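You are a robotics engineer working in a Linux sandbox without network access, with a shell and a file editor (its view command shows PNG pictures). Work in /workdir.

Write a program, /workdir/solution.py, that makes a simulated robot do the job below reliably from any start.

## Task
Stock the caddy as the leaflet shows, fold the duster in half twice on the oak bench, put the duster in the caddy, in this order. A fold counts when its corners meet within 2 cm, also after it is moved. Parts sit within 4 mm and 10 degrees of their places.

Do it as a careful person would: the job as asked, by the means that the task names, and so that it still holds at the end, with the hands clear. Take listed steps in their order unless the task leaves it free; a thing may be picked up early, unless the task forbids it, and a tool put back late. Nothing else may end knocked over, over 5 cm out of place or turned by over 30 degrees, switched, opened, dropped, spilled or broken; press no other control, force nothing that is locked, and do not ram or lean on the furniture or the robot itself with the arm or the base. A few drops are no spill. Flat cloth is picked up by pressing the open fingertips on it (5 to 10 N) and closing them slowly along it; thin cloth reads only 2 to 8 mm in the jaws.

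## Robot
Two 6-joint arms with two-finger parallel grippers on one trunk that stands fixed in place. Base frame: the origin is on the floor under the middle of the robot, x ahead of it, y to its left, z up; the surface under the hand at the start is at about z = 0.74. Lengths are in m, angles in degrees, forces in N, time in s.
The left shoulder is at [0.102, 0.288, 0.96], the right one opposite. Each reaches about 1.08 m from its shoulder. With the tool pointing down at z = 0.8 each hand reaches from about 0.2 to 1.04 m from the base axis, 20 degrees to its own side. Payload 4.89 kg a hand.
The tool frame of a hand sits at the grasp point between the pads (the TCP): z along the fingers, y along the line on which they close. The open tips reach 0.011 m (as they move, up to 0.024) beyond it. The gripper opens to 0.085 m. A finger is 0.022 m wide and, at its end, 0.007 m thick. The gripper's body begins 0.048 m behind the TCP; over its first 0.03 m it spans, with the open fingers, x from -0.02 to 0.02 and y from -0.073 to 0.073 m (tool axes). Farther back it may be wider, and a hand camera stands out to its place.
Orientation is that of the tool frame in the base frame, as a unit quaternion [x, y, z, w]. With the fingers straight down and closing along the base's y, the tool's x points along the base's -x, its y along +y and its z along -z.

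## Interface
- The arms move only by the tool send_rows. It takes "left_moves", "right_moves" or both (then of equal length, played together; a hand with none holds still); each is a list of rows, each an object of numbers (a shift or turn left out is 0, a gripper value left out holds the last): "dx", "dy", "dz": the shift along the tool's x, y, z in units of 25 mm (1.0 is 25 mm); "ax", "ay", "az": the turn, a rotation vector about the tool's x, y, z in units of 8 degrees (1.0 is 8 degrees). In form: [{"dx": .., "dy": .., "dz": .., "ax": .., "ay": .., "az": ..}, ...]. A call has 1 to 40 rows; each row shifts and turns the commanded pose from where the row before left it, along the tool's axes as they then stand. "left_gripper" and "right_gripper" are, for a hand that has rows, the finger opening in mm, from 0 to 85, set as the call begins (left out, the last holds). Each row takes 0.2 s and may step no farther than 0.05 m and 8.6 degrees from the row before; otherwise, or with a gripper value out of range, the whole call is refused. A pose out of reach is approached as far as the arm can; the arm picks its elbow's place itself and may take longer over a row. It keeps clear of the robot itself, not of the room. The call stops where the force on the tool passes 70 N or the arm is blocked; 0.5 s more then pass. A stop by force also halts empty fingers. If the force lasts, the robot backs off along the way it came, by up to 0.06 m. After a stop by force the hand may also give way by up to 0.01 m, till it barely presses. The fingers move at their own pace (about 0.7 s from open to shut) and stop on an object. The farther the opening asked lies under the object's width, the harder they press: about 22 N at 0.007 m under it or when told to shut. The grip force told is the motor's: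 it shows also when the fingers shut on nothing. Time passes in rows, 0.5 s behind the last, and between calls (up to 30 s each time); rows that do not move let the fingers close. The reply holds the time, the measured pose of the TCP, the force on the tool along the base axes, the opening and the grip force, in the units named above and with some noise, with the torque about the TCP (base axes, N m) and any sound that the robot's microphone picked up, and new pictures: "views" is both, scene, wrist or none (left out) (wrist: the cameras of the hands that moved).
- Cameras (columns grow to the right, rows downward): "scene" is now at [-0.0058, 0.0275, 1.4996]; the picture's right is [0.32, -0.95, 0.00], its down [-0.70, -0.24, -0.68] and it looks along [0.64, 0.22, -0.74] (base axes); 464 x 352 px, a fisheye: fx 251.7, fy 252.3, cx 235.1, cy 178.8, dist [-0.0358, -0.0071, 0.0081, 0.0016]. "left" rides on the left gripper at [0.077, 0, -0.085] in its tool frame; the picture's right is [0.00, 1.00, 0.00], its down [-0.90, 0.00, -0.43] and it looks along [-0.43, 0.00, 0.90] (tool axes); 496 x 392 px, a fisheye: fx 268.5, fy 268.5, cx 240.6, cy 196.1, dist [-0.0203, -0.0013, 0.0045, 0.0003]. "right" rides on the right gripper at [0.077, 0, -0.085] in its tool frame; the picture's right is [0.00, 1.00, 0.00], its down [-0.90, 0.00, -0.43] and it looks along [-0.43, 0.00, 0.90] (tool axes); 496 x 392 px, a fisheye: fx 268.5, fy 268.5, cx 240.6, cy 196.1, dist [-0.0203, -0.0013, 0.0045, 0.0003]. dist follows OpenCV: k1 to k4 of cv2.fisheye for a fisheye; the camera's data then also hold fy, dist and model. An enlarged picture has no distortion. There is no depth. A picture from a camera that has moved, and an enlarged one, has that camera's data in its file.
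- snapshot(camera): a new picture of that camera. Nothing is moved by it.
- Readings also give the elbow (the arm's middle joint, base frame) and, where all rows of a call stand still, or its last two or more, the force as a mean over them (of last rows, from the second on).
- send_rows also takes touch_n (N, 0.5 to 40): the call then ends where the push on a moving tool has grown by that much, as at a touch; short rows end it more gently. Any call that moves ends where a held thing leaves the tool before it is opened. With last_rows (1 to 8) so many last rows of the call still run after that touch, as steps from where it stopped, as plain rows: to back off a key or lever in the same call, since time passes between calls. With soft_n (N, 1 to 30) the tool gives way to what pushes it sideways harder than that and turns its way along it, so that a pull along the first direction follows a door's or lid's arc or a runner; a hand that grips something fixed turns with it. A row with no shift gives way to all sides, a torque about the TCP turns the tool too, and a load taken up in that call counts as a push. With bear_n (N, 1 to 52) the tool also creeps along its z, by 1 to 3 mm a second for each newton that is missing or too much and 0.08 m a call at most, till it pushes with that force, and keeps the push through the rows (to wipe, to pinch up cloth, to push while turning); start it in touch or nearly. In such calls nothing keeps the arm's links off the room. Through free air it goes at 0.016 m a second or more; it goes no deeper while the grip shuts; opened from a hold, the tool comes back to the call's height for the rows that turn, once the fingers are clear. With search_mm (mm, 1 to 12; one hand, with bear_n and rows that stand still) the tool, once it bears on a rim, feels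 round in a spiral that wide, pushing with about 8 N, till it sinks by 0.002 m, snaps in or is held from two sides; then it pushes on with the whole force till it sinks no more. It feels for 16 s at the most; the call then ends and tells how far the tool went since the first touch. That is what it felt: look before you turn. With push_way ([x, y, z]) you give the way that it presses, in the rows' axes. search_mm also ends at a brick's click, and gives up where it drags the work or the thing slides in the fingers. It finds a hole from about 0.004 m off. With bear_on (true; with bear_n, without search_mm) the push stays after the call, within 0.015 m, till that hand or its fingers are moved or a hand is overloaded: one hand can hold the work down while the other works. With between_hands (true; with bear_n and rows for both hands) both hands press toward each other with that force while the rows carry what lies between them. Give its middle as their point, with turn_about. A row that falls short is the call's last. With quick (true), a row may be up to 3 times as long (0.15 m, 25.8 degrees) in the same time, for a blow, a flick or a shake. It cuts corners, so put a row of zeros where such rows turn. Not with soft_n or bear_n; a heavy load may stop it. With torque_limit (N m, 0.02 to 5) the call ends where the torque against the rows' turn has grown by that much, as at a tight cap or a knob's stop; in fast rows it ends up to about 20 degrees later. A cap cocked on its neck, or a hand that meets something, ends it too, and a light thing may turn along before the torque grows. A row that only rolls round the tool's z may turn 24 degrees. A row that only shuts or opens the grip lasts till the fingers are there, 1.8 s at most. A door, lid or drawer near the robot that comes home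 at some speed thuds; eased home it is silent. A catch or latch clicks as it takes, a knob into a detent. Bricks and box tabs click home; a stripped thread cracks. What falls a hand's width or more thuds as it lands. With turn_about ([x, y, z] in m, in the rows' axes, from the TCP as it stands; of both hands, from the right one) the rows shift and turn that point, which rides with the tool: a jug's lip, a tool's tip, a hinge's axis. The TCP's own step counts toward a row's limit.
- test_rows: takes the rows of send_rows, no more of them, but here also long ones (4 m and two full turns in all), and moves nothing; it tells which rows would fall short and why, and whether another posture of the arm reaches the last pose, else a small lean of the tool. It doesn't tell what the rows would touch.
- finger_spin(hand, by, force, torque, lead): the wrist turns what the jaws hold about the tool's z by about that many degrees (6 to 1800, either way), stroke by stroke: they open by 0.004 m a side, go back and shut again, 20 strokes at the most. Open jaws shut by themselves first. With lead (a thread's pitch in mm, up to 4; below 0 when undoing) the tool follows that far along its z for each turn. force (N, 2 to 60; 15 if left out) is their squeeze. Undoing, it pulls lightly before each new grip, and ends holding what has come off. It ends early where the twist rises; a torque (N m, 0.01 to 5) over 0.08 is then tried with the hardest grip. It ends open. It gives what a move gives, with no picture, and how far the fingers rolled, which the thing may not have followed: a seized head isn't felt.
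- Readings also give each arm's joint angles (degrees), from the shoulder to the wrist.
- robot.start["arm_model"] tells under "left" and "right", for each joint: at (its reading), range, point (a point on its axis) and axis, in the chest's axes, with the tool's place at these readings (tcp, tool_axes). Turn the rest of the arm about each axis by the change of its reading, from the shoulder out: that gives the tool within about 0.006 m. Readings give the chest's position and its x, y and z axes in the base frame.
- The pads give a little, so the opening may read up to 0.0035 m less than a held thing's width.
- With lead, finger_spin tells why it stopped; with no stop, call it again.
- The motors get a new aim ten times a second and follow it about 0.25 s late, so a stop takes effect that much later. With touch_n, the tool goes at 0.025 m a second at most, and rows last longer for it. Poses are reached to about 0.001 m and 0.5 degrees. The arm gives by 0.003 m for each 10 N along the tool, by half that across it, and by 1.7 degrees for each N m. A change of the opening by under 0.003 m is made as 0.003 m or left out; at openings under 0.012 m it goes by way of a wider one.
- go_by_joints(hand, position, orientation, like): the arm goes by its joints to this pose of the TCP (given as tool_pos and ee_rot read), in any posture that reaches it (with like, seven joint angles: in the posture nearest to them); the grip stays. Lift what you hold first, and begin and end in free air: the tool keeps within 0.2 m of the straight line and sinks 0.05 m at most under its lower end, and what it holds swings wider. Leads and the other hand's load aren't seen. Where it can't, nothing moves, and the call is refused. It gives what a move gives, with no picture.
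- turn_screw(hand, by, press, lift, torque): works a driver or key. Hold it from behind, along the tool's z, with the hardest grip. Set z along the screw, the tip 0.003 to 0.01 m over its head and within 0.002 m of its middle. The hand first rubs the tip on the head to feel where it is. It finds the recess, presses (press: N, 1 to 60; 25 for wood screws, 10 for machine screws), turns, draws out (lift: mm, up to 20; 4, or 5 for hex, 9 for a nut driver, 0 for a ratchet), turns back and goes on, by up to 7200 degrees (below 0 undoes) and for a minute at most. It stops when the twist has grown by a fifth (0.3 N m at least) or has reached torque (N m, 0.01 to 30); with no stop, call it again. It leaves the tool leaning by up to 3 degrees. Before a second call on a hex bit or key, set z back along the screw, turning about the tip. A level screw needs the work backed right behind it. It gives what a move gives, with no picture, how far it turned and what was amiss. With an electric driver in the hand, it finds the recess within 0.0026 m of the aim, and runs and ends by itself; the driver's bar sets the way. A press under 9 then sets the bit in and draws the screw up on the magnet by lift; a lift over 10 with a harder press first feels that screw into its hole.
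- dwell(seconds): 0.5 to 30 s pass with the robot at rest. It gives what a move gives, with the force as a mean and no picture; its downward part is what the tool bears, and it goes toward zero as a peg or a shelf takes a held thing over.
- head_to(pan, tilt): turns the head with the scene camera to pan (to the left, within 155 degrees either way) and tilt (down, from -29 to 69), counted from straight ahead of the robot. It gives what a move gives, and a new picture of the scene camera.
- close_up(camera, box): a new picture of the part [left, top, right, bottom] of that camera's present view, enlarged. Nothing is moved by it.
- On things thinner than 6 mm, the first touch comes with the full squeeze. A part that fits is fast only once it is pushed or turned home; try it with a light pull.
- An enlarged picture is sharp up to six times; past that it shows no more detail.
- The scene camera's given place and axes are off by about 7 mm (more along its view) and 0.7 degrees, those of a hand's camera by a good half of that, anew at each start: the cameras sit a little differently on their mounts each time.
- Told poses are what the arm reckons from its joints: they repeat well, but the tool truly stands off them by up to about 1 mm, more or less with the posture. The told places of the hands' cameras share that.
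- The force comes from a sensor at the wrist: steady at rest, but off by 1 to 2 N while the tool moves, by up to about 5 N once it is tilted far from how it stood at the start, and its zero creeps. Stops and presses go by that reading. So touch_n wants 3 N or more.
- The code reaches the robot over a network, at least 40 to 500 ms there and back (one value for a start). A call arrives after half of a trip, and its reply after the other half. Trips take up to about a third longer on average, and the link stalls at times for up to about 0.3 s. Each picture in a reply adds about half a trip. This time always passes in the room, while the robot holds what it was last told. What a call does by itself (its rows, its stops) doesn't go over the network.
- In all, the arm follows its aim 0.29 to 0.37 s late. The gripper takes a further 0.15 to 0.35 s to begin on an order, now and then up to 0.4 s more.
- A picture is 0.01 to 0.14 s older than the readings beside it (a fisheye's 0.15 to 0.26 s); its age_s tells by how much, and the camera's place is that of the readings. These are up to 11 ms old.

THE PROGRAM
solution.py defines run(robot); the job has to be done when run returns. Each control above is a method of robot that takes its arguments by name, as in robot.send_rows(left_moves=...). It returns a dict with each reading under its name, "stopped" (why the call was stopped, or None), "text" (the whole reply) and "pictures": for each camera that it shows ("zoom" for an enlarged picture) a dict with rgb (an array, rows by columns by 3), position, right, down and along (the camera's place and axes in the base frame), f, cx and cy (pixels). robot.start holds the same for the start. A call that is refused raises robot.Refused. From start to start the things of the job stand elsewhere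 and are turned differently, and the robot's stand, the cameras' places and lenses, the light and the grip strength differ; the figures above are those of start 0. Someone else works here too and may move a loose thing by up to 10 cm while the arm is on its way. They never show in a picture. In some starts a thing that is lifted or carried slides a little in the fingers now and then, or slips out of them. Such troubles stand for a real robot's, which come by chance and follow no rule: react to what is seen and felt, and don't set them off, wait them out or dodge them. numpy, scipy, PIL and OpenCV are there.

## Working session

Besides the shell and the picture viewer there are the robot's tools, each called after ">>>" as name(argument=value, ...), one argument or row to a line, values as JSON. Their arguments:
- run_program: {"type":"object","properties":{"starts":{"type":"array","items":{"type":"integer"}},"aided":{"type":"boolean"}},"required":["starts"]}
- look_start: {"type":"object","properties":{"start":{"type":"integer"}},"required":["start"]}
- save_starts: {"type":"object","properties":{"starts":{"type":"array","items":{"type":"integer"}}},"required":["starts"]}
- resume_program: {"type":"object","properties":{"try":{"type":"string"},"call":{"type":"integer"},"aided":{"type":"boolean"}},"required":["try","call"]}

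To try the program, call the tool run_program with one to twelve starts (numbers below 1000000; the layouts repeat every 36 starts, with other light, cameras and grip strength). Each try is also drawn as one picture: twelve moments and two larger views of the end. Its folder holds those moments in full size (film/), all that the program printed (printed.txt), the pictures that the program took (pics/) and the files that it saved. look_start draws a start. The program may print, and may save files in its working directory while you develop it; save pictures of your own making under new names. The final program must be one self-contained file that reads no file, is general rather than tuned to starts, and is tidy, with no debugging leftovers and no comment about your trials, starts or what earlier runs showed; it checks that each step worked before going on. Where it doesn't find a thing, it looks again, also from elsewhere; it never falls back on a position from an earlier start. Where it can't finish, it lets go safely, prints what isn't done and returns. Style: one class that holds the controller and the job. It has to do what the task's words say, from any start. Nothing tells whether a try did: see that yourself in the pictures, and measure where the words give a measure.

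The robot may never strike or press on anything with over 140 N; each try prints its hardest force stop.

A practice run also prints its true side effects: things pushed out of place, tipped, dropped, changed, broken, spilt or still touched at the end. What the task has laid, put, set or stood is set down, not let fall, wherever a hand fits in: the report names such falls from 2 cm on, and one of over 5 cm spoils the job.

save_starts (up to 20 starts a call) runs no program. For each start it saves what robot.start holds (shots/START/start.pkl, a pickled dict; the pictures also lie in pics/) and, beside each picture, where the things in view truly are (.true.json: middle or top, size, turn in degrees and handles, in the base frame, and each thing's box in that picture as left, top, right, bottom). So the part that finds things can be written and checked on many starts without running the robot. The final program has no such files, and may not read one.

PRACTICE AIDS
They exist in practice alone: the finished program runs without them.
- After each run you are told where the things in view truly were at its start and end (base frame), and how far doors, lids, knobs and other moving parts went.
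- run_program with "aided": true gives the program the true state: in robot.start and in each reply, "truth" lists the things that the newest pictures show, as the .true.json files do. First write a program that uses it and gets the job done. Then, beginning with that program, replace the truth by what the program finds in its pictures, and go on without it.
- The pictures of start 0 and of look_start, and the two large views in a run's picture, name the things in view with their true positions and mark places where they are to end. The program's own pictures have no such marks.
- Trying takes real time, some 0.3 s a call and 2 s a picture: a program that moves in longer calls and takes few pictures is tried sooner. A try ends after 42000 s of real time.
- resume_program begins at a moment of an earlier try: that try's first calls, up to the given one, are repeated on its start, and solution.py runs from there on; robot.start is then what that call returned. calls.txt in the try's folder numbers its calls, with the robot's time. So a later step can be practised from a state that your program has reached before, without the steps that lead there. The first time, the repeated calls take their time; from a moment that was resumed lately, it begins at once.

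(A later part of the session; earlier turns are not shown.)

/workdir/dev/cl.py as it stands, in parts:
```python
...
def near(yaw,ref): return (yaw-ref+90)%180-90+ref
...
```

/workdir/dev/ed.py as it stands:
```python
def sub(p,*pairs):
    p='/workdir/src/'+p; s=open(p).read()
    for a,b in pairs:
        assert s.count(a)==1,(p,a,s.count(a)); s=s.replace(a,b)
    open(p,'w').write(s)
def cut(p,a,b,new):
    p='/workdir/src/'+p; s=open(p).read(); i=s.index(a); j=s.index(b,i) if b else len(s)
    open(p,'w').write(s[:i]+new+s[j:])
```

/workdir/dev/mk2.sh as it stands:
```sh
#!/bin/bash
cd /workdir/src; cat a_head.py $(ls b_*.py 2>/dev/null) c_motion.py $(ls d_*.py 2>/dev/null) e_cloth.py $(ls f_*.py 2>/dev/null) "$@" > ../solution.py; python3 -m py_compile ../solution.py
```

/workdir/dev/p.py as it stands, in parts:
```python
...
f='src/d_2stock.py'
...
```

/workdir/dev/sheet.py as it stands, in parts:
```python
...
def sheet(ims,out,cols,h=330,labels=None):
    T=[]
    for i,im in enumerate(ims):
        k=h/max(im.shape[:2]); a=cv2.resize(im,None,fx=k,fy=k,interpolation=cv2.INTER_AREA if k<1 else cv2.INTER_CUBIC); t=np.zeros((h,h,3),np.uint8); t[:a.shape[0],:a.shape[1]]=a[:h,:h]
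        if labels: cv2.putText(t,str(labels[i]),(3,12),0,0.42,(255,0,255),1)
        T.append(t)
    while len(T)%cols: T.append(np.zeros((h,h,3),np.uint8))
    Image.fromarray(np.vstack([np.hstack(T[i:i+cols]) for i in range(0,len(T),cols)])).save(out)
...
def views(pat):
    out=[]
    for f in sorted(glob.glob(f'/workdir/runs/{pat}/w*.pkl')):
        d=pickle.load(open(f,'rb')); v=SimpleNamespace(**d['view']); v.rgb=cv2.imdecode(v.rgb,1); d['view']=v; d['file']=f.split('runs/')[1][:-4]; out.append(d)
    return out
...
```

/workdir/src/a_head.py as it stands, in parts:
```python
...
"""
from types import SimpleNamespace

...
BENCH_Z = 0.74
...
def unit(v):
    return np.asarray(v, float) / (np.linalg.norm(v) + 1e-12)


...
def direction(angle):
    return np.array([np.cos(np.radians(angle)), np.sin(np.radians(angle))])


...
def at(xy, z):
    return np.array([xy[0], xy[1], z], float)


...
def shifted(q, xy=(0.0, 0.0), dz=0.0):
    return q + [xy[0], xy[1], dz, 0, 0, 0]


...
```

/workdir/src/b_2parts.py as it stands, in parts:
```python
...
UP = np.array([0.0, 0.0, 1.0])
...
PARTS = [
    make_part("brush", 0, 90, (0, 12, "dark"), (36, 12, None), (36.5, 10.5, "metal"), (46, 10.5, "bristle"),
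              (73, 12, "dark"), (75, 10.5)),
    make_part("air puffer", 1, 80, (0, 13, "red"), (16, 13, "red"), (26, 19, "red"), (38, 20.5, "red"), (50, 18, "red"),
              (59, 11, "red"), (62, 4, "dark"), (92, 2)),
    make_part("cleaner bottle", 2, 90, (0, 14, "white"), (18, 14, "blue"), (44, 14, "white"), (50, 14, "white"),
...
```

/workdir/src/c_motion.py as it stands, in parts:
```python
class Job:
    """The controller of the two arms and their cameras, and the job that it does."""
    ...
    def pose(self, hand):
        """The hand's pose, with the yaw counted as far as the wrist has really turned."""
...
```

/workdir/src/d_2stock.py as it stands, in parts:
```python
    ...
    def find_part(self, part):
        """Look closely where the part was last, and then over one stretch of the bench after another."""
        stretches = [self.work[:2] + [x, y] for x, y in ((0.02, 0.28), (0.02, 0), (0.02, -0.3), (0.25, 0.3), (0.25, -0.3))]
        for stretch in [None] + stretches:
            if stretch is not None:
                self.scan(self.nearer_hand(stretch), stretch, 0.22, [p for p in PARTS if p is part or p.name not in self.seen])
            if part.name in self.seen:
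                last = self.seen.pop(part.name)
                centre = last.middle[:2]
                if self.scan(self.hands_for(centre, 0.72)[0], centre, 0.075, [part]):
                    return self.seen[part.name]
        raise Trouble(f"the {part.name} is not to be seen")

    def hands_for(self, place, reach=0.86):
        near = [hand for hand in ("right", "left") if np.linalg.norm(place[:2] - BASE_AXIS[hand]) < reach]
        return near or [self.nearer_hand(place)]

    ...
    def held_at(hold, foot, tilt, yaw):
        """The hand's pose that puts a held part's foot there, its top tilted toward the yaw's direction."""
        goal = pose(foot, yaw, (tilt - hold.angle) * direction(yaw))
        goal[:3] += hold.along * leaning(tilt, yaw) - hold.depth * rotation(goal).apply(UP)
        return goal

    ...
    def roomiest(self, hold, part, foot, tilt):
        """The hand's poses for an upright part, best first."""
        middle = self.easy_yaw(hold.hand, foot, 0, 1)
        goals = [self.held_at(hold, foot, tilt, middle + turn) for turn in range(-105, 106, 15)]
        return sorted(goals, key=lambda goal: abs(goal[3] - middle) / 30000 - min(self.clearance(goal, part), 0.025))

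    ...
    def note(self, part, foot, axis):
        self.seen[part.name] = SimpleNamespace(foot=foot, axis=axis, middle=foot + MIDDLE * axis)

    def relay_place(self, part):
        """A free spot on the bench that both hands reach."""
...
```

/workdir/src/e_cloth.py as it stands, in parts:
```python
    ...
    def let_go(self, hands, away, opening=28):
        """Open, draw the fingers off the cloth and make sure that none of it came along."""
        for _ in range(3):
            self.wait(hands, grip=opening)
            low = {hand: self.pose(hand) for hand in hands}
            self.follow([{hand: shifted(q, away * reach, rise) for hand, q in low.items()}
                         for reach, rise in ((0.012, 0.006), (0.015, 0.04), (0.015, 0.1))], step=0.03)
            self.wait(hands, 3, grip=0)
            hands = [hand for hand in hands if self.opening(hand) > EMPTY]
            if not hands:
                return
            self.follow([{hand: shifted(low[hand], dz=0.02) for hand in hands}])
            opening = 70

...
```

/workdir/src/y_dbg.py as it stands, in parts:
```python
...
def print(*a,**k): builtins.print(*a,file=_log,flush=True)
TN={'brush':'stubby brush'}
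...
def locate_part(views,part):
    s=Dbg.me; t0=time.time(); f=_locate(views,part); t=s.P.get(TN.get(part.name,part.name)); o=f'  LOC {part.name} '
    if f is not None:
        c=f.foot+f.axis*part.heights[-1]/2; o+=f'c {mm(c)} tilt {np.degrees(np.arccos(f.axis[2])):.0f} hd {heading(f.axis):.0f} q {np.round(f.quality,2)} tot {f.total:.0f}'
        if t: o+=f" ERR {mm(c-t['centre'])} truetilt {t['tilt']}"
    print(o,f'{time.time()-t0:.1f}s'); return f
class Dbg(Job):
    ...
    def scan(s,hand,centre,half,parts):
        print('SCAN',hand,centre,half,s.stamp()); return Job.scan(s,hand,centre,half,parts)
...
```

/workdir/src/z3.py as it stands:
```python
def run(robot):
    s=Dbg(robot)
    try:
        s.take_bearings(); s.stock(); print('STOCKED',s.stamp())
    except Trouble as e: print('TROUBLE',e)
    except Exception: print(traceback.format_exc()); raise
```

```bash
cd /workdir && sed -i "s#'src/#'#g" dev/p.py && python dev/p.py && bash dev/mk2.sh y_dbg.py z3.py && cat > dev/t3.py <<'E'
exec(open('/workdir/dev/sheet.py').read())
import importlib.util,time,os
os.system('cd /workdir/src; cat a_head.py b_*.py c_motion.py d_*.py e_cloth.py > /tmp/sol.py')
sp=importlib.util.spec_from_file_location('sol','/tmp/sol.py'); m=importlib.util.module_from_spec(sp); sp.loader.exec_module(m)
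def job(w):
    s=m.Job.__new__(m.Job); T=w['truth']; c=T['caddy']; s.caddy=np.array([*c['centre'][:2],c['yaw']+90]); s.seen={}
    s.edge=s.caddy[0]-0.189; s.work=np.array([s.edge+0.168,s.caddy[1]+0.335,0.74]); s.board=None
    d=np.array(T['duster']['centre'][:2]); s.heap=d+0.1*m.direction(np.arange(0,360,1.2)).T
    for p in m.PARTS:
        t=T.get(TN.get(p.name,p.name))
        if t and t['tilt']<5: s.note(p,np.array(t['centre'])-m.UP*p.heights[-1]/2,m.UP)
    return s
if __name__=='__main__':
    w=views('025_start122')[11]; s=job(w)
    for part,ang,st in ((m.PARTS[0],0,None),(m.PARTS[2],90,m.pose([0.821,0.394,0.767],0)),(m.PARTS[2],40,m.pose([0.574,-0.001,0.767],-115,-50*m.direction(-115)*-1))):
        hold=m.SimpleNamespace(hand='left',along=0.05 if ang==0 else 0.04,depth=0 if ang==0 else 0.014 if ang==90 else 0.02,angle=ang)
        if st is None: st=s.held_at(hold,s.seen[part.name].foot,0,-36)
        s.pose=lambda h:st
        foot=m.at(s.relay_place(part),0.74)
        goal=s.roomiest(hold,part,foot)[0] if ang<45 else s.held_at(hold,foot+m.UP*0.014,90,-115)
        t0=time.time(); way=s.low_way(hold,part,m.shifted(goal,dz=0.018)); print(part.name,len(way),time.time()-t0,'duster',w['truth']['duster']['centre'],'edge',s.edge); print(np.array(way)[::4].round(3)); print(way[-2].round(3),way[-1].round(3))
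    # false positives
    for r in ('025_start140','025_start117','025_start111','025_start124'):
        W=views(r); W=[w for w in W if w['by'][-2]=='scan']
        for a,b in list(zip(W[::2],W[1::2]))[:14]:
            s=job(b)
            for p in m.PARTS:
                if p.name!='brush' and not(r.endswith('124') and p.hole==2): continue
                vs=[s.weigh(x['view'],[p]) for x in (a,b)]; f=m.locate_part(vs,p)
                if f and f.quality.min()>0.1 and f.quality.mean()>0.25:
                    err=np.linalg.norm(f.foot+f.axis*p.heights[-1]/2-b['truth'][TN.get(p.name,p.name)]['centre'])
                    print(b['file'],p.name,'err %.0f'%(err*1000),f.quality.round(2),round(f.total),f.middle.round(3),round(f.tilt))
E
python dev/t3.py
```

```text
brush 39 0.03142094612121582 duster [0.695, 0.109, 0.759] edge 0.459
[[  0.528   0.395   0.809 -36.      0.     -0.   ]
 [  0.542   0.351   0.882 -35.111   0.     -0.   ]
 [  0.557   0.307   0.868 -34.222   0.     -0.   ]
 [  0.571   0.263   0.809 -33.333   0.     -0.   ]
 [  0.586   0.219   0.809 -32.444   0.     -0.   ]
 [  0.592   0.176   0.809 -31.579   0.     -0.   ]
 [  0.589   0.132   0.819 -30.737   0.     -0.   ]
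 [  0.586   0.088   0.817 -29.895   0.     -0.   ]
 [  0.583   0.045   0.809 -29.053   0.     -0.   ]
 [  0.58    0.001   0.809 -28.211   0.     -0.   ]]
[  0.579  -0.01    0.809 -28.      0.     -0.   ] [  0.579  -0.01    0.808 -28.      0.      0.   ]
cleaner bottle 52 0.04206037521362305 duster [0.695, 0.109, 0.759] edge 0.459
[[   0.821    0.394    0.786    0.       0.       0.   ]
 [   0.78     0.394    0.786    0.       0.       0.   ]
 [   0.739    0.394    0.786    0.       0.       0.   ]
 [   0.703    0.362    0.819   -9.583    0.      -0.   ]
 [   0.667    0.319    0.786  -22.361    0.      -0.   ]
 [   0.632    0.277    0.786  -35.139    0.      -0.   ]
 [   0.597    0.234    0.786  -47.917    0.      -0.   ]
 [   0.57     0.191    0.786  -60.       0.      -0.   ]
 [   0.569    0.148    0.786  -70.       0.      -0.   ]
 [   0.567    0.105    0.788  -80.       0.      -0.   ]
 [   0.566    0.062    0.786  -90.       0.      -0.   ]
 [   0.564    0.019    0.786 -100.      -0.      -0.   ]
 [   0.563   -0.025    0.786 -110.      -0.      -0.   ]]
[   0.562   -0.046    0.786 -115.      -0.      -0.   ] [   0.562   -0.046    0.786 -115.       0.       0.   ]
cleaner bottle 14 0.01975250244140625 duster [0.695, 0.109, 0.759] edge 0.459
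[[   0.574   -0.001    0.791 -115.     -21.131  -45.315]
 [   0.583   -0.026    0.809  -86.       1.395  -19.951]
 [   0.581   -0.027    0.818  -57.      -5.446    8.387]
 [   0.568   -0.004    0.818  -28.     -35.318   18.779]]
[  0.568  -0.004   0.818 -28.    -35.318  18.779] [  0.568  -0.004   0.813 -28.    -35.318  18.779]
025_start140/w013 brush err 5 [0.7  0.62] 1652 [0.762 0.376 0.747] 90
025_start140/w015 brush err 5 [0.68 0.49] 1894 [0.763 0.378 0.747] 90
025_start140/w020 brush err 1048 [0.45 0.44] 732 [0.894 0.425 0.781] 90
025_start140/w024 brush err 1044 [0.65 0.29] 462 [0.919 0.101 0.783] 90
025_start140/w037 brush err 997 [0.3  0.26] 424 [ 0.787 -0.025  0.798] 148
025_start140/w040 brush err 1010 [0.32 0.24] 467 [ 0.784 -0.038  0.812] 155
025_start117/w013 brush err 4 [0.55 0.49] 1490 [0.657 0.195 0.75 ] 90
025_start117/w015 brush err 2 [0.68 0.56] 1971 [0.659 0.194 0.751] 90
025_start117/w018 brush err 1 [0.69 0.58] 2060 [ 0.477 -0.081  0.751] 90
025_start117/w021 brush err 3 [0.8  0.64] 1676 [ 0.478 -0.08   0.777] 0
025_start117/w029 brush err 39 [0.41 0.25] 1342 [ 0.592 -0.222  0.775] 90
025_start117/w032 brush err 39 [0.37 0.23] 1208 [ 0.592 -0.222  0.775] 90
025_start117/w034 brush err 43 [0.39 0.38] 1639 [ 0.603 -0.224  0.761] 90
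025_start117/w037 brush err 1 [0.63 0.76] 2075 [ 0.497 -0.042  0.751] 90
025_start117/w040 brush err 3 [0.79 0.7 ] 1736 [ 0.477 -0.08   0.777] 0
025_start117/w047 brush err 547 [0.46 0.15] 296 [0.766 0.283 0.765] 118
025_start111/w013 brush err 9 [0.62 0.59] 1467 [0.767 0.425 0.744] 90
025_start111/w018 brush err 2 [0.62 0.55] 1834 [ 0.591 -0.037  0.75 ] 90
025_start111/w021 brush err 3 [0.78 0.68] 1712 [ 0.59  -0.037  0.777] 0
025_start111/w029 brush err 12 [0.38 0.33] 394 [ 0.687 -0.142  0.787] 113
025_start111/w050 brush err 3 [0.52 0.47] 1305 [ 0.701 -0.149  0.791] 0
025_start111/w057 brush err 3 [0.52 0.48] 1312 [ 0.702 -0.149  0.791] 0
025_start111/w060 brush err 3 [0.53 0.43] 1270 [ 0.702 -0.149  0.79 ] 0
025_start111/w062 brush err 2 [0.53 0.43] 1269 [ 0.705 -0.151  0.791] 0
025_start124/w013 brush err 1 [0.61 0.41] 1201 [0.659 0.366 0.788] 0
025_start124/w013 cleaner bottle err 3 [0.37 0.58] 1758 [0.63  0.198 0.754] 90
025_start124/w015 brush err 2 [0.77 0.62] 1762 [0.659 0.366 0.787] 0
025_start124/w018 brush err 4 [0.76 0.56] 1539 [ 0.528 -0.086  0.776] 0
025_start124/w034 cleaner bottle err 2 [0.66 0.7 ] 2383 [0.63  0.198 0.754] 90
025_start124/w037 cleaner bottle err 1 [0.52 0.64] 1505 [ 0.53  -0.089  0.781] 0
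025_start124/w042 brush err 200 [0.34 0.2 ] 323 [ 0.635 -0.432  0.747] 90
025_start124/w044 brush err 636 [0.4  0.72] 517 [0.912 0.354 0.788] 90
025_start124/w046 cleaner bottle err 3 [0.45 0.63] 2486 [ 0.558 -0.136  0.755] 90
025_start124/w048 cleaner bottle err 2 [0.7  0.73] 2575 [ 0.56  -0.135  0.754] 90
025_start124/w051 cleaner bottle err 2 [0.7  0.74] 2600 [ 0.559 -0.146  0.754] 90
025_start124/w054 cleaner bottle err 1 [0.64 0.72] 2428 [ 0.523 -0.091  0.754] 90
```

```bash
cd /workdir && cat > dev/t4.py <<'E'
import sys; sys.argv=['x']
src=open('/workdir/dev/t3.py').read().split("if __name__")[0]; exec(src)
import re
best={}
for f in glob.glob('/workdir/runs/02[45]_*/log.txt'):
    for l in open(f):
        k=re.match(r'  LOC (.*?) c .* tilt (\d+) .*q \[(.*?)\] tot (\d+) ERR \[(.*?)\]',l)
        if k and max(abs(float(x)) for x in k.group(5).split(','))<9: best.setdefault(k.group(1),[]).append(int(k.group(4)))
for k,v in best.items(): print(k,sorted(v)[:6],len(v))
W=views('025_start117'); ims=[]
for i in (27,28,32,33):
    w=W[i]; s=job(w); v=s.weigh(w['view'],[m.PARTS[0]]); ims.append(v.rgb)
    e=np.dstack([v.evidence[5],v.evidence[6],v.evidence[7]]); ims.append(np.uint8((e+1)*127))
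sheet(ims,'/workdir/dev/o.png',4,380)
print(W[27]['truth']['stubby brush'])
E
python dev/t4.py
```

```text
brush [1045, 1201, 1257, 1405, 1457, 1466] 107
air puffer [1829, 2059, 2167, 2192, 2293, 2391] 64
cleaner bottle [1234, 1417, 1426, 1451, 1488, 1505] 56
swab tube [601, 839, 1082, 1167, 1194, 1194] 30
{'name': 'stubby brush', 'centre': [0.551, -0.221, 0.776], 'size': [0.025, 0.025, 0.075], 'yaw': -92.0, 'tilt': 90, 'foot_top_z': [0.759, 0.793]}
```

View /workdir/dev/o.png

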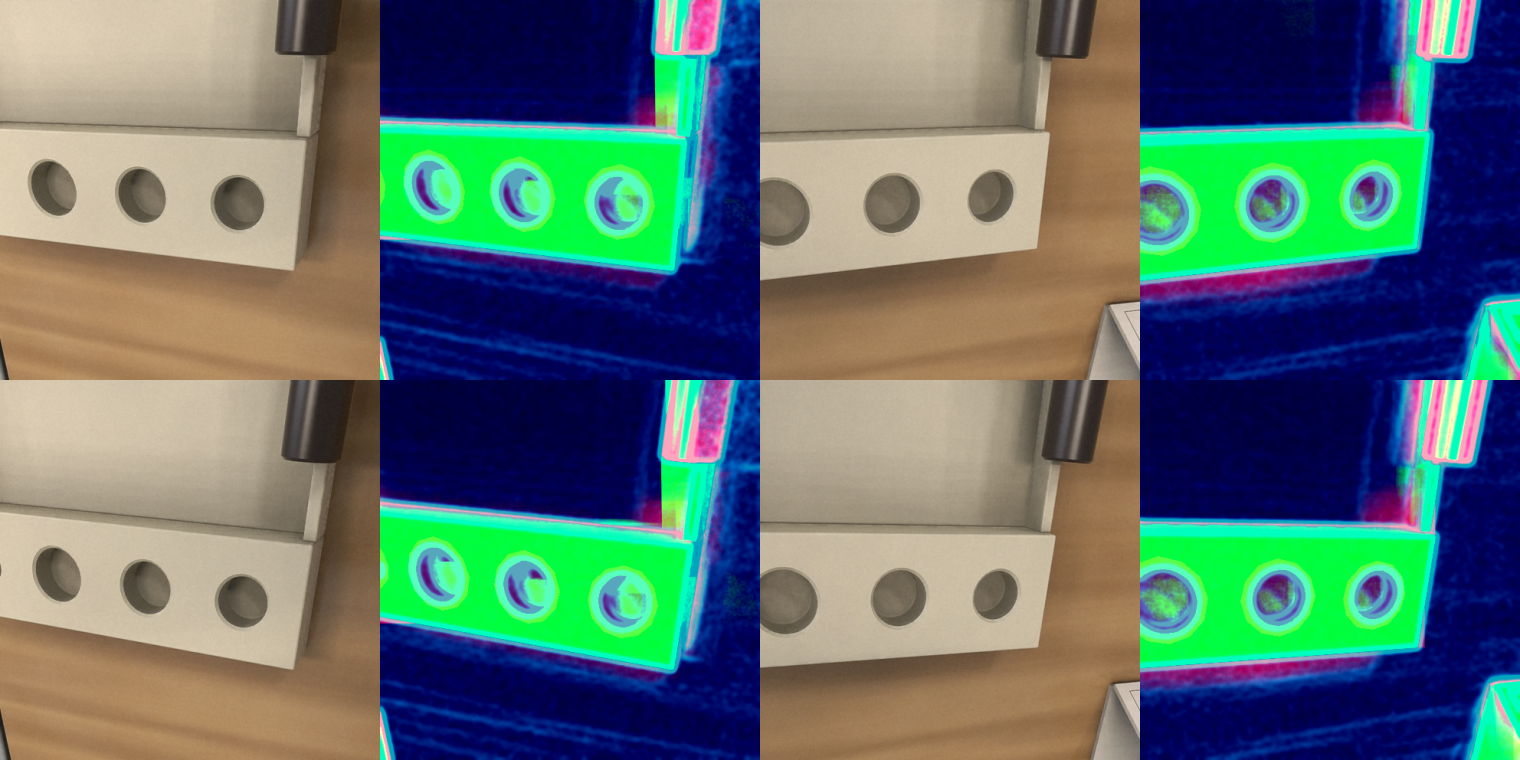

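```bash
cd /workdir && cat > dev/p.py <<'E'
exec(open('/workdir/dev/ed.py').read())
f='d_2stock.py'
sub(f,('''            if fit and fit.quality.min() > 0.1 and fit.quality.mean() > 0.3 and -0.01 < fit.middle[2] - BENCH_Z < 0.1:
                self.seen[part.name] = fit
''','''            clear = fit and fit.quality.min() > 0.1 and fit.quality.mean() > 0.3 and fit.total > 30000 * part.width
            if clear and -0.01 < fit.middle[2] - BENCH_Z < 0.1:
                self.seen[part.name] = fit
'''),
('''            if part.name in self.seen:
                centre = self.seen.pop(part.name).middle[:2]
                if self.scan(self.hands_for(centre, 0.72)[0], centre, 0.08, [part]):
                    return self.seen[part.name]
''','''            for _ in range(3):
                if part.name in self.seen:
                    centre = self.seen.pop(part.name).middle[:2]
                    found = self.scan(self.hands_for(centre, 0.72)[0], centre, 0.08, [part])
                    if found and np.linalg.norm(self.seen[part.name].middle[:2] - centre) < 0.025:
                        return self.seen[part.name]
            self.seen.pop(part.name, None)
'''),
('''        for aside in np.arange(-0.12, 0.13, 0.04):
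            middle = shifted(near.mean(0), unit(np.cross(near[1, :3] - near[0, :3], UP)[:2]) * aside)
''','''        across = unit(np.cross(near[1, :3] - near[0, :3], UP)[:2])
        for share, aside in product((0.1, 0.5, 0.9), np.arange(-0.12, 0.13, 0.04)):
            middle = shifted(near[0] + share * (near[1] - near[0]), across * aside)
'''))
sub('a_head.py',('from types import','from itertools import product\nfrom types import'))
E
python dev/p.py && bash dev/mk2.sh y_dbg.py z3.py && python dev/t3.py 2>&1 | head -16
```

```text
brush 45 0.08957123756408691 duster [0.695, 0.109, 0.759] edge 0.459
[[  0.528   0.395   0.809 -36.      0.     -0.   ]
 [  0.57    0.38    0.85  -35.6     0.     -0.   ]
 [  0.612   0.364   0.865 -35.2     0.     -0.   ]
 [  0.609   0.322   0.809 -34.377   0.     -0.   ]
 [  0.605   0.279   0.809 -33.554   0.     -0.   ]
 [  0.601   0.236   0.809 -32.731   0.     -0.   ]
 [  0.597   0.193   0.809 -31.909   0.     -0.   ]
 [  0.593   0.15    0.818 -31.086   0.     -0.   ]
 [  0.59    0.108   0.821 -30.263   0.     -0.   ]
 [  0.586   0.065   0.811 -29.44    0.     -0.   ]
 [  0.582   0.022   0.809 -28.617   0.     -0.   ]
 [  0.579  -0.01    0.808 -28.      0.      0.   ]]
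[  0.579  -0.01    0.809 -28.      0.     -0.   ] [  0.579  -0.01    0.808 -28.      0.      0.   ]
cleaner bottle 52 0.12188124656677246 duster [0.695, 0.109, 0.759] edge 0.459
[[   0.821    0.394    0.786    0.       0.       0.   ]
```

>>> run_program(
  starts=[116,117,122,124,140,142,146,154,156,162,168,173],
  aided=true,
)

```text
start 116: the program ran to its end; ended at 498 s after 212 calls; force stops 0; side effects: none; picture: runs/026_start116/film.png
truly, at the start (base frame, m): stubby brush middle [0.528, 0.537, 0.786], turned 50.0 degrees; air puffer middle [0.572, 0.336, 0.761], turned 5.0 degrees; cleaner bottle middle [0.675, 0.351, 0.754], turned 4.0 degrees; swab tube middle [0.49, 0.469, 0.783], turned 165.0 degrees; duster middle [0.618, 0.153, 0.762], its own corners [[0.561, 0.091, 0.752], [0.531, 0.193, 0.741], [0.643, 0.113, 0.79], [0.689, 0.073, 0.741]], 19% lying open; oak bench top [0.678, 0.13, 0.74], turned -90.0 degrees; caddy top [0.521, -0.175, 0.746], turned -90.0 degrees; cleaning job board middle [0.548, 0.465, 0.744], turned -90.0 degrees; caddy middle [0.548, -0.175, 0.755], turned -90.0 degrees; leaflet middle [0.802, 0.177, 0.873], turned -93.0 degrees
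truly, at the end (base frame, m): stubby brush middle [0.649, -0.098, 0.791], turned 15.0 degrees; air puffer middle [0.65, -0.149, 0.8], turned -176.0 degrees; cleaner bottle middle [0.649, -0.204, 0.79], turned 171.0 degrees; swab tube middle [0.65, -0.251, 0.788], turned 140.0 degrees; duster middle [0.618, 0.153, 0.762], its own corners [[0.561, 0.091, 0.752], [0.531, 0.193, 0.741], [0.643, 0.113, 0.79], [0.689, 0.073, 0.741]], 19% lying open; caddy top [0.521, -0.174, 0.746], turned -90.0 degrees; cleaning job board middle [0.548, 0.465, 0.744], turned -90.0 degrees; caddy middle [0.548, -0.174, 0.755], turned -90.0 degrees

start 117: the program ran to its end; ended at 692 s after 283 calls; force stops 0; side effects: none; picture: runs/026_start117/film.png
truly, at the start (base frame, m): stubby brush middle [0.659, 0.195, 0.752], turned 180.0 degrees; air puffer middle [0.654, 0.305, 0.795], turned 57.0 degrees; cleaner bottle middle [0.558, 0.201, 0.754], turned 2.0 degrees; swab tube middle [0.433, 0.262, 0.783], turned 98.0 degrees; duster middle [0.592, 0.032, 0.761], its own corners [[0.512, -0.005, 0.741], [0.499, 0.084, 0.741], [0.596, 0.001, 0.781], [0.633, -0.048, 0.741]], 21% lying open; oak bench top [0.678, -0.02, 0.74], turned -90.0 degrees; caddy top [0.521, -0.325, 0.746], turned -90.0 degrees; cleaning job board middle [0.548, 0.315, 0.744], turned -90.0 degrees; caddy middle [0.548, -0.325, 0.755], turned -90.0 degrees; leaflet middle [0.844, 0.063, 0.873], turned -93.0 degrees
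truly, at the end (base frame, m): stubby brush middle [0.635, -0.397, 0.791], turned -59.0 degrees; air puffer middle [0.648, -0.448, 0.8], turned -53.0 degrees; cleaner bottle middle [0.661, -0.499, 0.79], turned 102.0 degrees; swab tube middle [0.673, -0.547, 0.788], turned -176.0 degrees; duster middle [0.592, 0.032, 0.761], its own corners [[0.515, -0.005, 0.741], [0.499, 0.084, 0.741], [0.597, 0.001, 0.781], [0.633, -0.048, 0.741]], 21% lying open; oak bench top [0.678, -0.02, 0.74], turned -90.0 degrees; caddy top [0.529, -0.502, 0.746], turned -76.0 degrees; caddy middle [0.555, -0.496, 0.755], turned -76.0 degrees; cleaning job board middle [0.548, 0.315, 0.744], turned -90.0 degrees
truly, parts that move: door lever turns from 0 (shut) to 40 (open) degrees: -0 at the start, -0 to -0 on the way, -0 at the end

start 122: the program ran to its end; ended at 349 s after 154 calls; force stops 2, the hardest at 70 N; side effects: none; picture: runs/026_start122/film.png
truly, at the start (base frame, m): stubby brush middle [0.528, 0.395, 0.786], turned -60.0 degrees; air puffer middle [0.636, 0.39, 0.795], turned 160.0 degrees; cleaner bottle middle [0.815, 0.394, 0.754], turned 90.0 degrees; swab tube middle [0.555, 0.347, 0.783], turned -6.0 degrees; duster middle [0.695, 0.109, 0.759], its own corners [[0.634, 0.093, 0.741], [0.598, 0.156, 0.741], [0.695, 0.086, 0.774], [0.718, 0.04, 0.741]], 20% lying open; oak bench top [0.778, 0.08, 0.74], turned -90.0 degrees; caddy top [0.621, -0.225, 0.746], turned -90.0 degrees; caddy middle [0.648, -0.225, 0.755], turned -90.0 degrees; cleaning job board middle [0.648, 0.415, 0.744], turned -90.0 degrees; leaflet middle [0.923, 0.061, 0.873], turned -86.0 degrees
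truly, at the end (base frame, m): stubby brush middle [0.672, -0.156, 0.758], turned 71.0 degrees; air puffer middle [0.636, 0.39, 0.795], turned 160.0 degrees; cleaner bottle middle [0.815, 0.394, 0.754], turned 90.0 degrees; swab tube middle [0.555, 0.347, 0.783], turned -6.0 degrees; duster middle [0.695, 0.109, 0.759], its own corners [[0.634, 0.093, 0.741], [0.598, 0.156, 0.741], [0.695, 0.086, 0.774], [0.718, 0.04, 0.741]], 20% lying open; oak bench top [0.778, 0.08, 0.74], turned -90.0 degrees; caddy top [0.621, -0.225, 0.746], turned -90.0 degrees; caddy middle [0.648, -0.225, 0.755], turned -90.0 degrees; leaflet middle [0.923, 0.061, 0.873], turned -86.0 degrees; cleaning job board middle [0.648, 0.415, 0.744], turned -90.0 degrees

start 124: the program ran to its end; ended at 458 s after 193 calls; force stops 0; side effects: none; picture: runs/026_start124/film.png
truly, at the start (base frame, m): stubby brush middle [0.658, 0.366, 0.786], turned -165.0 degrees; air puffer middle [0.795, 0.353, 0.761], turned -57.0 degrees; cleaner bottle middle [0.63, 0.204, 0.754], turned -180.0 degrees; swab tube middle [0.59, 0.306, 0.783], turned -77.0 degrees; duster middle [0.626, 0.029, 0.762], its own corners [[0.571, -0.007, 0.741], [0.544, 0.078, 0.743], [0.606, 0.006, 0.792], [0.704, -0.039, 0.744]], 20% lying open; oak bench top [0.728, -0.02, 0.74], turned -90.0 degrees; caddy top [0.571, -0.325, 0.746], turned -90.0 degrees; cleaning job board middle [0.598, 0.315, 0.744], turned -90.0 degrees; caddy middle [0.598, -0.325, 0.755], turned -90.0 degrees; leaflet middle [0.894, -0.029, 0.873], turned -84.0 degrees
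truly, at the end (base frame, m): stubby brush middle [0.7, -0.25, 0.791], turned 179.0 degrees; air puffer middle [0.701, -0.302, 0.8], turned -80.0 degrees; cleaner bottle middle [0.701, -0.355, 0.79], turned 126.0 degrees; swab tube middle [0.7, -0.404, 0.788], turned 167.0 degrees; duster middle [0.626, 0.029, 0.762], its own corners [[0.571, -0.006, 0.741], [0.544, 0.078, 0.743], [0.606, 0.006, 0.792], [0.704, -0.039, 0.744]], 20% lying open; oak bench top [0.728, -0.02, 0.74], turned -90.0 degrees; caddy top [0.571, -0.325, 0.746], turned -90.0 degrees; caddy middle [0.598, -0.325, 0.755], turned -90.0 degrees; cleaning job board middle [0.598, 0.315, 0.744], turned -90.0 degrees
truly, parts that move: door lever turns from 0 (shut) to 40 (open) degrees: -0 at the start, -0 to -0 on the way, -0 at the end

start 140: the program ran to its end; ended at 458 s after 220 calls; force stops 0; side effects: none; picture: runs/026_start140/film.png
truly, at the start (base frame, m): stubby brush middle [0.759, 0.378, 0.752], turned -108.0 degrees; air puffer middle [0.475, 0.509, 0.795], turned -154.0 degrees; cleaner bottle middle [0.507, 0.423, 0.785], turned -124.0 degrees; swab tube middle [0.581, 0.51, 0.783], turned -35.0 degrees; duster middle [0.645, 0.172, 0.759], its own corners [[0.595, 0.13, 0.741], [0.547, 0.207, 0.742], [0.634, 0.152, 0.78], [0.736, 0.114, 0.748]], 20% lying open; oak bench top [0.728, 0.13, 0.74], turned -90.0 degrees; caddy top [0.571, -0.175, 0.746], turned -90.0 degrees; cleaning job board middle [0.598, 0.465, 0.744], turned -90.0 degrees; caddy middle [0.598, -0.175, 0.755], turned -90.0 degrees
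truly, at the end (base frame, m): stubby brush middle [0.7, -0.099, 0.791], turned -169.0 degrees; air puffer middle [0.485, -0.038, 0.761], turned 149.0 degrees; cleaner bottle middle [0.507, 0.423, 0.785], turned -124.0 degrees; swab tube middle [0.581, 0.51, 0.783], turned -35.0 degrees; duster middle [0.645, 0.172, 0.759], its own corners [[0.595, 0.13, 0.741], [0.547, 0.207, 0.742], [0.634, 0.152, 0.78], [0.736, 0.114, 0.748]], 20% lying open; oak bench top [0.728, 0.13, 0.74], turned -90.0 degrees; caddy top [0.571, -0.175, 0.746], turned -90.0 degrees; caddy middle [0.598, -0.175, 0.755], turned -90.0 degrees; cleaning job board middle [0.598, 0.465, 0.744], turned -90.0 degrees
truly, parts that move: door lever turns from 0 (shut) to 40 (open) degrees: -0 at the start, -0 to -0 on the way, -0 at the end

start 142: the program ran to its end; ended at 608 s after 253 calls; force stops 0; side effects: none; picture: runs/026_start142/film.png
truly, at the start (base frame, m): stubby brush middle [0.665, 0.318, 0.786], turned 171.0 degrees; air puffer middle [0.471, 0.326, 0.761], turned -81.0 degrees; cleaner bottle middle [0.748, 0.296, 0.785], turned -105.0 degrees; swab tube middle [0.616, 0.304, 0.783], turned -176.0 degrees; duster middle [0.676, -0.06, 0.76], its own corners [[0.623, -0.116, 0.741], [0.58, -0.017, 0.741], [0.688, -0.099, 0.795], [0.734, -0.141, 0.741]], 20% lying open; oak bench top [0.778, -0.07, 0.74], turned -90.0 degrees; caddy top [0.621, -0.375, 0.746], turned -90.0 degrees; cleaning job board middle [0.648, 0.265, 0.744], turned -90.0 degrees; caddy middle [0.648, -0.375, 0.755], turned -90.0 degrees
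truly, at the end (base frame, m): stubby brush middle [0.781, -0.377, 0.791], turned 104.0 degrees; air puffer middle [0.81, -0.42, 0.8], turned 4.0 degrees; cleaner bottle middle [0.841, -0.465, 0.79], turned 178.0 degrees; swab tube middle [0.867, -0.505, 0.788], turned 112.0 degrees; duster middle [0.676, -0.06, 0.761], its own corners [[0.623, -0.116, 0.741], [0.58, -0.017, 0.741], [0.688, -0.099, 0.795], [0.734, -0.141, 0.741]], 20% lying open; oak bench top [0.778, -0.07, 0.74], turned -90.0 degrees; caddy top [0.716, -0.513, 0.746], turned -56.0 degrees; caddy middle [0.739, -0.498, 0.755], turned -56.0 degrees
truly, parts that move: door lever turns from 0 (shut) to 40 (open) degrees: -0 at the start, -0 to -0 on the way, -0 at the end

start 146: the program ran to its end; ended at 572 s after 225 calls; force stops 0; side effects: none; picture: runs/026_start146/film.png
truly, at the start (base frame, m): stubby brush middle [0.524, 0.291, 0.786], turned -1.0 degrees; air puffer middle [0.649, 0.345, 0.795], turned 60.0 degrees; cleaner bottle middle [0.656, 0.254, 0.754], turned 0.0 degrees; swab tube middle [0.483, 0.337, 0.783], turned -104.0 degrees; duster middle [0.684, 0.045, 0.758], its own corners [[0.628, 0.005, 0.741], [0.589, 0.09, 0.741], [0.742, 0.022, 0.741], [0.697, -0.048, 0.741]], 24% lying open; caddy top [0.571, -0.275, 0.746], turned -90.0 degrees; cleaning job board middle [0.598, 0.365, 0.744], turned -90.0 degrees; caddy middle [0.598, -0.275, 0.755], turned -90.0 degrees; leaflet middle [0.895, 0.088, 0.873], turned -85.0 degrees
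truly, at the end (base frame, m): stubby brush middle [0.699, -0.199, 0.791], turned 64.0 degrees; air puffer middle [0.701, -0.25, 0.8], turned 46.0 degrees; cleaner bottle middle [0.7, -0.305, 0.79], turned 99.0 degrees; swab tube middle [0.7, -0.353, 0.788], turned 131.0 degrees; duster middle [0.684, 0.045, 0.758], its own corners [[0.628, 0.005, 0.741], [0.589, 0.09, 0.741], [0.742, 0.022, 0.741], [0.697, -0.048, 0.741]], 24% lying open; oak bench top [0.728, 0.03, 0.74], turned -90.0 degrees; caddy top [0.571, -0.275, 0.746], turned -90.0 degrees; caddy middle [0.598, -0.275, 0.755], turned -90.0 degrees; cleaning job board middle [0.598, 0.365, 0.744], turned -90.0 degrees

start 154: the program ran to its end; ended at 481 s after 199 calls; force stops 0; side effects: none; picture: runs/026_start154/film.png
truly, at the start (base frame, m): stubby brush middle [0.641, 0.329, 0.786], turned 164.0 degrees; air puffer middle [0.499, 0.374, 0.795], turned -80.0 degrees; cleaner bottle middle [0.718, 0.204, 0.754], turned -176.0 degrees; swab tube middle [0.591, 0.322, 0.783], turned 78.0 degrees; duster middle [0.707, 0.038, 0.759], its own corners [[0.647, 0.012, 0.741], [0.61, 0.086, 0.741], [0.733, -0.01, 0.77], [0.723, -0.045, 0.746]], 20% lying open; oak bench top [0.728, -0.02, 0.74], turned -90.0 degrees; caddy top [0.571, -0.325, 0.746], turned -90.0 degrees; cleaning job board middle [0.598, 0.315, 0.744], turned -90.0 degrees; caddy middle [0.598, -0.325, 0.755], turned -90.0 degrees; leaflet middle [0.905, -0.042, 0.873], turned -95.0 degrees
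truly, at the end (base frame, m): stubby brush middle [0.733, -0.368, 0.791], turned -168.0 degrees; air puffer middle [0.762, -0.411, 0.8], turned -159.0 degrees; cleaner bottle middle [0.791, -0.456, 0.79], turned 53.0 degrees; swab tube middle [0.818, -0.497, 0.788], turned -21.0 degrees; duster middle [0.707, 0.038, 0.759], its own corners [[0.647, 0.012, 0.741], [0.61, 0.086, 0.741], [0.733, -0.01, 0.77], [0.723, -0.045, 0.746]], 20% lying open; oak bench top [0.728, -0.02, 0.74], turned -90.0 degrees; caddy top [0.667, -0.501, 0.746], turned -57.0 degrees; caddy middle [0.689, -0.487, 0.755], turned -57.0 degrees; cleaning job board middle [0.598, 0.315, 0.744], turned -90.0 degrees

start 156: the program ran to its end; ended at 536 s after 245 calls; force stops 0; side effects: none; picture: runs/026_start156/film.png
truly, at the start (base frame, m): stubby brush middle [0.573, 0.308, 0.786], turned -164.0 degrees; air puffer middle [0.492, 0.294, 0.795], turned -34.0 degrees; cleaner bottle middle [0.702, 0.385, 0.785], turned -101.0 degrees; swab tube middle [0.752, 0.315, 0.749], turned 89.0 degrees; duster middle [0.675, -0.004, 0.761], its own corners [[0.615, -0.058, 0.741], [0.584, 0.031, 0.741], [0.742, -0.031, 0.741], [0.705, -0.109, 0.741]], 21% lying open; oak bench top [0.728, -0.02, 0.74], turned -90.0 degrees; caddy top [0.571, -0.325, 0.746], turned -90.0 degrees; cleaning job board middle [0.593, 0.315, 0.744], turned -90.0 degrees; caddy middle [0.598, -0.325, 0.755], turned -90.0 degrees; leaflet middle [0.883, 0.004, 0.873], turned -92.0 degrees
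truly, at the end (base frame, m): stubby brush middle [0.7, -0.249, 0.791], turned -176.0 degrees; air puffer middle [0.699, -0.301, 0.8], turned -133.0 degrees; cleaner bottle middle [0.7, -0.356, 0.79], turned 125.0 degrees; swab tube middle [0.699, -0.403, 0.788], turned 114.0 degrees; duster middle [0.675, -0.004, 0.761], its own corners [[0.615, -0.058, 0.741], [0.584, 0.031, 0.741], [0.742, -0.031, 0.741], [0.705, -0.109, 0.741]], 21% lying open; oak bench top [0.728, -0.02, 0.74], turned -90.0 degrees; caddy top [0.571, -0.325, 0.746], turned -90.0 degrees; caddy middle [0.598, -0.325, 0.755], turned -90.0 degrees; cleaning job board middle [0.593, 0.315, 0.744], turned -90.0 degrees
truly, parts that move: door lever turns from 0 (shut) to 40 (open) degrees: -0 at the start, -0 to -0 on the way, -0 at the end

start 162: the program ran to its end; ended at 391 s after 168 calls; force stops 0; side effects: none; picture: runs/026_start162/film.png
truly, at the start (base frame, m): stubby brush middle [0.765, 0.307, 0.752], turned 85.0 degrees; air puffer middle [0.538, 0.245, 0.795], turned 148.0 degrees; cleaner bottle middle [0.603, 0.263, 0.785], turned -143.0 degrees; swab tube middle [0.479, 0.319, 0.783], turned 68.0 degrees; duster middle [0.628, 0.041, 0.761], its own corners [[0.582, 0.017, 0.745], [0.543, 0.092, 0.744], [0.607, 0.016, 0.789], [0.648, -0.02, 0.742]], 20% lying open; oak bench top [0.728, -0.02, 0.74], turned -90.0 degrees; caddy top [0.571, -0.325, 0.746], turned -90.0 degrees; cleaning job board middle [0.595, 0.286, 0.744], turned -96.0 degrees; caddy middle [0.598, -0.325, 0.755], turned -90.0 degrees; leaflet middle [0.874, -0.024, 0.873], turned -91.0 degrees
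truly, at the end (base frame, m): stubby brush middle [0.7, -0.247, 0.791], turned 150.0 degrees; air puffer middle [0.701, -0.299, 0.8], turned 61.0 degrees; cleaner bottle middle [0.701, -0.353, 0.79], turned -144.0 degrees; swab tube middle [0.7, -0.401, 0.788], turned -35.0 degrees; duster middle [0.628, 0.041, 0.761], its own corners [[0.582, 0.018, 0.746], [0.543, 0.092, 0.744], [0.607, 0.016, 0.789], [0.648, -0.02, 0.742]], 20% lying open; oak bench top [0.728, -0.02, 0.74], turned -90.0 degrees; caddy top [0.571, -0.324, 0.746], turned -90.0 degrees; caddy middle [0.598, -0.324, 0.755], turned -90.0 degrees; cleaning job board middle [0.595, 0.286, 0.744], turned -96.0 degrees
truly, parts that move: door lever turns from 0 (shut) to 40 (open) degrees: -0 at the start, -0 to -0 on the way, -0 at the end

start 168: the program ran to its end; ended at 493 s after 201 calls; force stops 0; side effects: none; picture: runs/026_start168/film.png
truly, at the start (base frame, m): stubby brush middle [0.498, 0.35, 0.786], turned -149.0 degrees; air puffer middle [0.622, 0.478, 0.795], turned 73.0 degrees; cleaner bottle middle [0.463, 0.451, 0.785], turned 104.0 degrees; swab tube middle [0.419, 0.306, 0.749], turned 174.0 degrees; duster middle [0.534, 0.086, 0.762], its own corners [[0.478, 0.055, 0.741], [0.43, 0.119, 0.742], [0.558, 0.047, 0.795], [0.578, -0.001, 0.741]], 21% lying open; oak bench top [0.678, 0.08, 0.74], turned -90.0 degrees; caddy top [0.521, -0.225, 0.746], turned -90.0 degrees; cleaning job board middle [0.548, 0.415, 0.744], turned -90.0 degrees; caddy middle [0.548, -0.225, 0.755], turned -90.0 degrees; leaflet middle [0.836, 0.104, 0.873], turned -86.0 degrees
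truly, at the end (base frame, m): stubby brush middle [0.681, -0.132, 0.791], turned 109.0 degrees; air puffer middle [0.687, -0.184, 0.8], turned 58.0 degrees; cleaner bottle middle [0.694, -0.238, 0.79], turned 97.0 degrees; swab tube middle [0.698, -0.286, 0.788], turned -95.0 degrees; duster middle [0.534, 0.085, 0.762], its own corners [[0.471, 0.057, 0.741], [0.43, 0.119, 0.742], [0.558, 0.046, 0.794], [0.578, -0.001, 0.741]], 21% lying open; oak bench top [0.678, 0.08, 0.74], turned -90.0 degrees; caddy top [0.562, -0.223, 0.746], turned -84.0 degrees; cleaning job board middle [0.548, 0.415, 0.744], turned -90.0 degrees; caddy middle [0.589, -0.22, 0.755], turned -84.0 degrees
truly, parts that move: door lever turns from 0 (shut) to 40 (open) degrees: -0 at the start, -0 to -0 on the way, -0 at the end

start 173: the program ran to its end; ended at 419 s after 184 calls; force stops 0; side effects: none; picture: runs/026_start173/film.png
truly, at the start (base frame, m): stubby brush middle [0.583, 0.379, 0.786], turned 156.0 degrees; air puffer middle [0.782, 0.244, 0.761], turned -90.0 degrees; cleaner bottle middle [0.602, 0.266, 0.785], turned 20.0 degrees; swab tube middle [0.551, 0.253, 0.783], turned 69.0 degrees; duster middle [0.705, 0.012, 0.762], its own corners [[0.653, -0.025, 0.741], [0.609, 0.062, 0.741], [0.708, -0.027, 0.787], [0.738, -0.062, 0.742]], 20% lying open; oak bench top [0.728, -0.02, 0.74], turned -90.0 degrees; caddy top [0.571, -0.325, 0.746], turned -90.0 degrees; caddy middle [0.598, -0.325, 0.755], turned -90.0 degrees; cleaning job board middle [0.598, 0.315, 0.744], turned -90.0 degrees; leaflet middle [0.866, -0.022, 0.873], turned -91.0 degrees
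truly, at the end (base frame, m): stubby brush middle [0.7, -0.252, 0.791], turned 134.0 degrees; air puffer middle [0.7, -0.304, 0.8], turned -151.0 degrees; cleaner bottle middle [0.7, -0.358, 0.79], turned 19.0 degrees; swab tube middle [0.7, -0.406, 0.788], turned -27.0 degrees; duster middle [0.705, 0.012, 0.762], its own corners [[0.653, -0.025, 0.741], [0.609, 0.062, 0.741], [0.708, -0.027, 0.787], [0.738, -0.062, 0.742]], 20% lying open; oak bench top [0.728, -0.02, 0.74], turned -90.0 degrees; caddy top [0.571, -0.327, 0.746], turned -90.0 degrees; caddy middle [0.598, -0.327, 0.755], turned -90.0 degrees; cleaning job board middle [0.598, 0.315, 0.744], turned -90.0 degrees
truly, parts that move: door lever turns from 0 (shut) to 40 (open) degrees: -0 at the start, -0 to -0 on the way, -0 at the end
```

```bash
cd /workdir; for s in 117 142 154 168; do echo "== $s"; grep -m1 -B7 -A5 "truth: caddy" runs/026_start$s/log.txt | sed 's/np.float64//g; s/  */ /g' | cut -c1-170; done
```

```text
== 117
SCAN right [ 0.4782 -0.0804] 0.08 t 589 real 735 c 241 w 59
 LOC swab tube c [470.9, -84.7, 774.2] tilt 0 hd 0 q [0.5 0.79] tot 1060 ERR [-0.1, -0.7, 0.2] truetilt 0 0.3s
PICK swab tube ('right', 0, (-0.0005), 0.018, array([ 0.472, -0.085, 0.79 , 26.96 , 0.254, 0.415])) t 608 real 753 c 250 w 62
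 truth: stubby brush [0.634, -0.397, 0.791] tilt 0 yaw -59.0 c 251
 truth: air puffer [0.648, -0.447, 0.8] tilt 0 yaw -53.0 c 251
 truth: cleaner bottle [0.661, -0.499, 0.79] tilt 0 yaw 102.0 c 251
 truth: swab tube [0.569, -0.393, 0.806] tilt 10 yaw 179.0 c 251
 truth: caddy [0.555, -0.495, 0.755] tilt 0 yaw -76.0 c 251
HOLE None
INSERT swab tube False t 616 real 769 c 252 w 63
 truth: swab tube [0.464, -0.088, 0.776] tilt 11 yaw -96.0 c 254
RELEASE right [ 0.4783 -0.0803 0.8052 27.2945 -0.1654 0.1956] [0.2, -0.5, -0.1] 0.0185 t 626 real 782 c 255 w 63
 truth: swab tube [0.46, -0.091, 0.774] tilt 0 yaw -95.0 c 256
== 142
SCAN right [0.5777 0.051 ] 0.08 t 324 real 389 c 148 w 40
 LOC swab tube c [577.5, 50.4, 773.5] tilt 0 hd 0 q [0.73 0.83] tot 1248 ERR [-0.5, -0.6, -0.5] truetilt 0 0.2s
PICK swab tube ('right', 0, (-0.0003), 0.0185, array([ 0.577, 0.05 , 0.789, 30.128, 0.14 , -0.081])) t 344 real 413 c 158 w 43
 truth: stubby brush [0.758, -0.321, 0.792] tilt 0 yaw 87.0 c 159
 truth: air puffer [0.774, -0.37, 0.8] tilt 0 yaw -12.0 c 159
 truth: cleaner bottle [0.79, -0.422, 0.79] tilt 0 yaw 161.0 c 159
 truth: swab tube [0.63, -0.324, 0.774] tilt 28 yaw 104.0 c 159
 truth: caddy [0.683, -0.424, 0.755] tilt 0 yaw -73.0 c 159
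 truth: stubby brush [0.778, -0.378, 0.791] tilt 0 yaw 105.0 c 160
 truth: air puffer [0.808, -0.421, 0.8] tilt 0 yaw 5.0 c 160
 truth: cleaner bottle [0.839, -0.465, 0.79] tilt 0 yaw 179.0 c 160
 truth: swab tube [0.67, -0.44, 0.806] tilt 28 yaw 83.0 c 160
 truth: caddy [0.738, -0.5, 0.755] tilt 0 yaw -55.0 c 160
== 154
SCAN right [0.5292 0.01 ] 0.08 t 376 real 417 c 158 w 43
 LOC swab tube c [529.8, 10.7, 773.1] tilt 0 hd 0 q [0.58 0.81] tot 1104 ERR [0.8, -0.3, -0.9] truetilt 0 0.2s
PICK swab tube ('right', 0, (-0.0004), 0.0182, array([ 0.53 , 0.01 , 0.789, 30.741, 0.251, -0.05 ])) t 399 real 437 c 168 w 46
 truth: stubby brush [0.733, -0.362, 0.791] tilt 0 yaw -171.0 c 169
 truth: air puffer [0.76, -0.407, 0.8] tilt 0 yaw -161.0 c 169
 truth: cleaner bottle [0.787, -0.453, 0.79] tilt 0 yaw 51.0 c 169
 truth: swab tube [0.622, -0.383, 0.774] tilt 0 yaw -39.0 c 169
 truth: caddy [0.685, -0.48, 0.755] tilt 0 yaw -59.0 c 169
 truth: stubby brush [0.733, -0.368, 0.791] tilt 0 yaw -168.0 c 170
 truth: air puffer [0.761, -0.411, 0.8] tilt 0 yaw -159.0 c 170
 truth: cleaner bottle [0.791, -0.456, 0.79] tilt 0 yaw 53.0 c 170
 truth: swab tube [0.632, -0.406, 0.807] tilt 0 yaw -44.0 c 170
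 truth: caddy [0.689, -0.486, 0.755] tilt 0 yaw -57.0 c 170
== 168
PICK cleaner bottle ('right', 0, (-0.0004), 0.0276, array([ 0.49 , 0.213, 0.791, 43.943, -0.448, 0.19 ])) t 265 real 289 c 122 w 35
 truth: cleaner bottle [0.551, -0.178, 0.782] tilt 1 yaw -5.0 c 123
 truth: cleaner bottle [0.581, -0.254, 0.805] tilt 1 yaw -22.0 c 124
HOLE [-0.0003 -0.0018]
 truth: stubby brush [0.677, -0.145, 0.791] tilt 0 yaw 111.0 c 126
 truth: air puffer [0.684, -0.197, 0.8] tilt 0 yaw 59.0 c 126
 truth: cleaner bottle [0.65, -0.256, 0.803] tilt 2 yaw -22.0 c 126
 truth: caddy [0.588, -0.236, 0.755] tilt 0 yaw -82.0 c 126
 truth: cleaner bottle [0.651, -0.256, 0.782] tilt 1 yaw -22.0 c 127
TOUCH 0.0105 [0.2, 0.4, 0.5] -56.0
TOUCH 0.0105 [0.2, 0.0, 0.5] -56.0
 truth: stubby brush [0.681, -0.145, 0.791] tilt 0 yaw 112.0 c 131
 truth: air puffer [0.689, -0.197, 0.8] tilt 0 yaw 60.0 c 131
```

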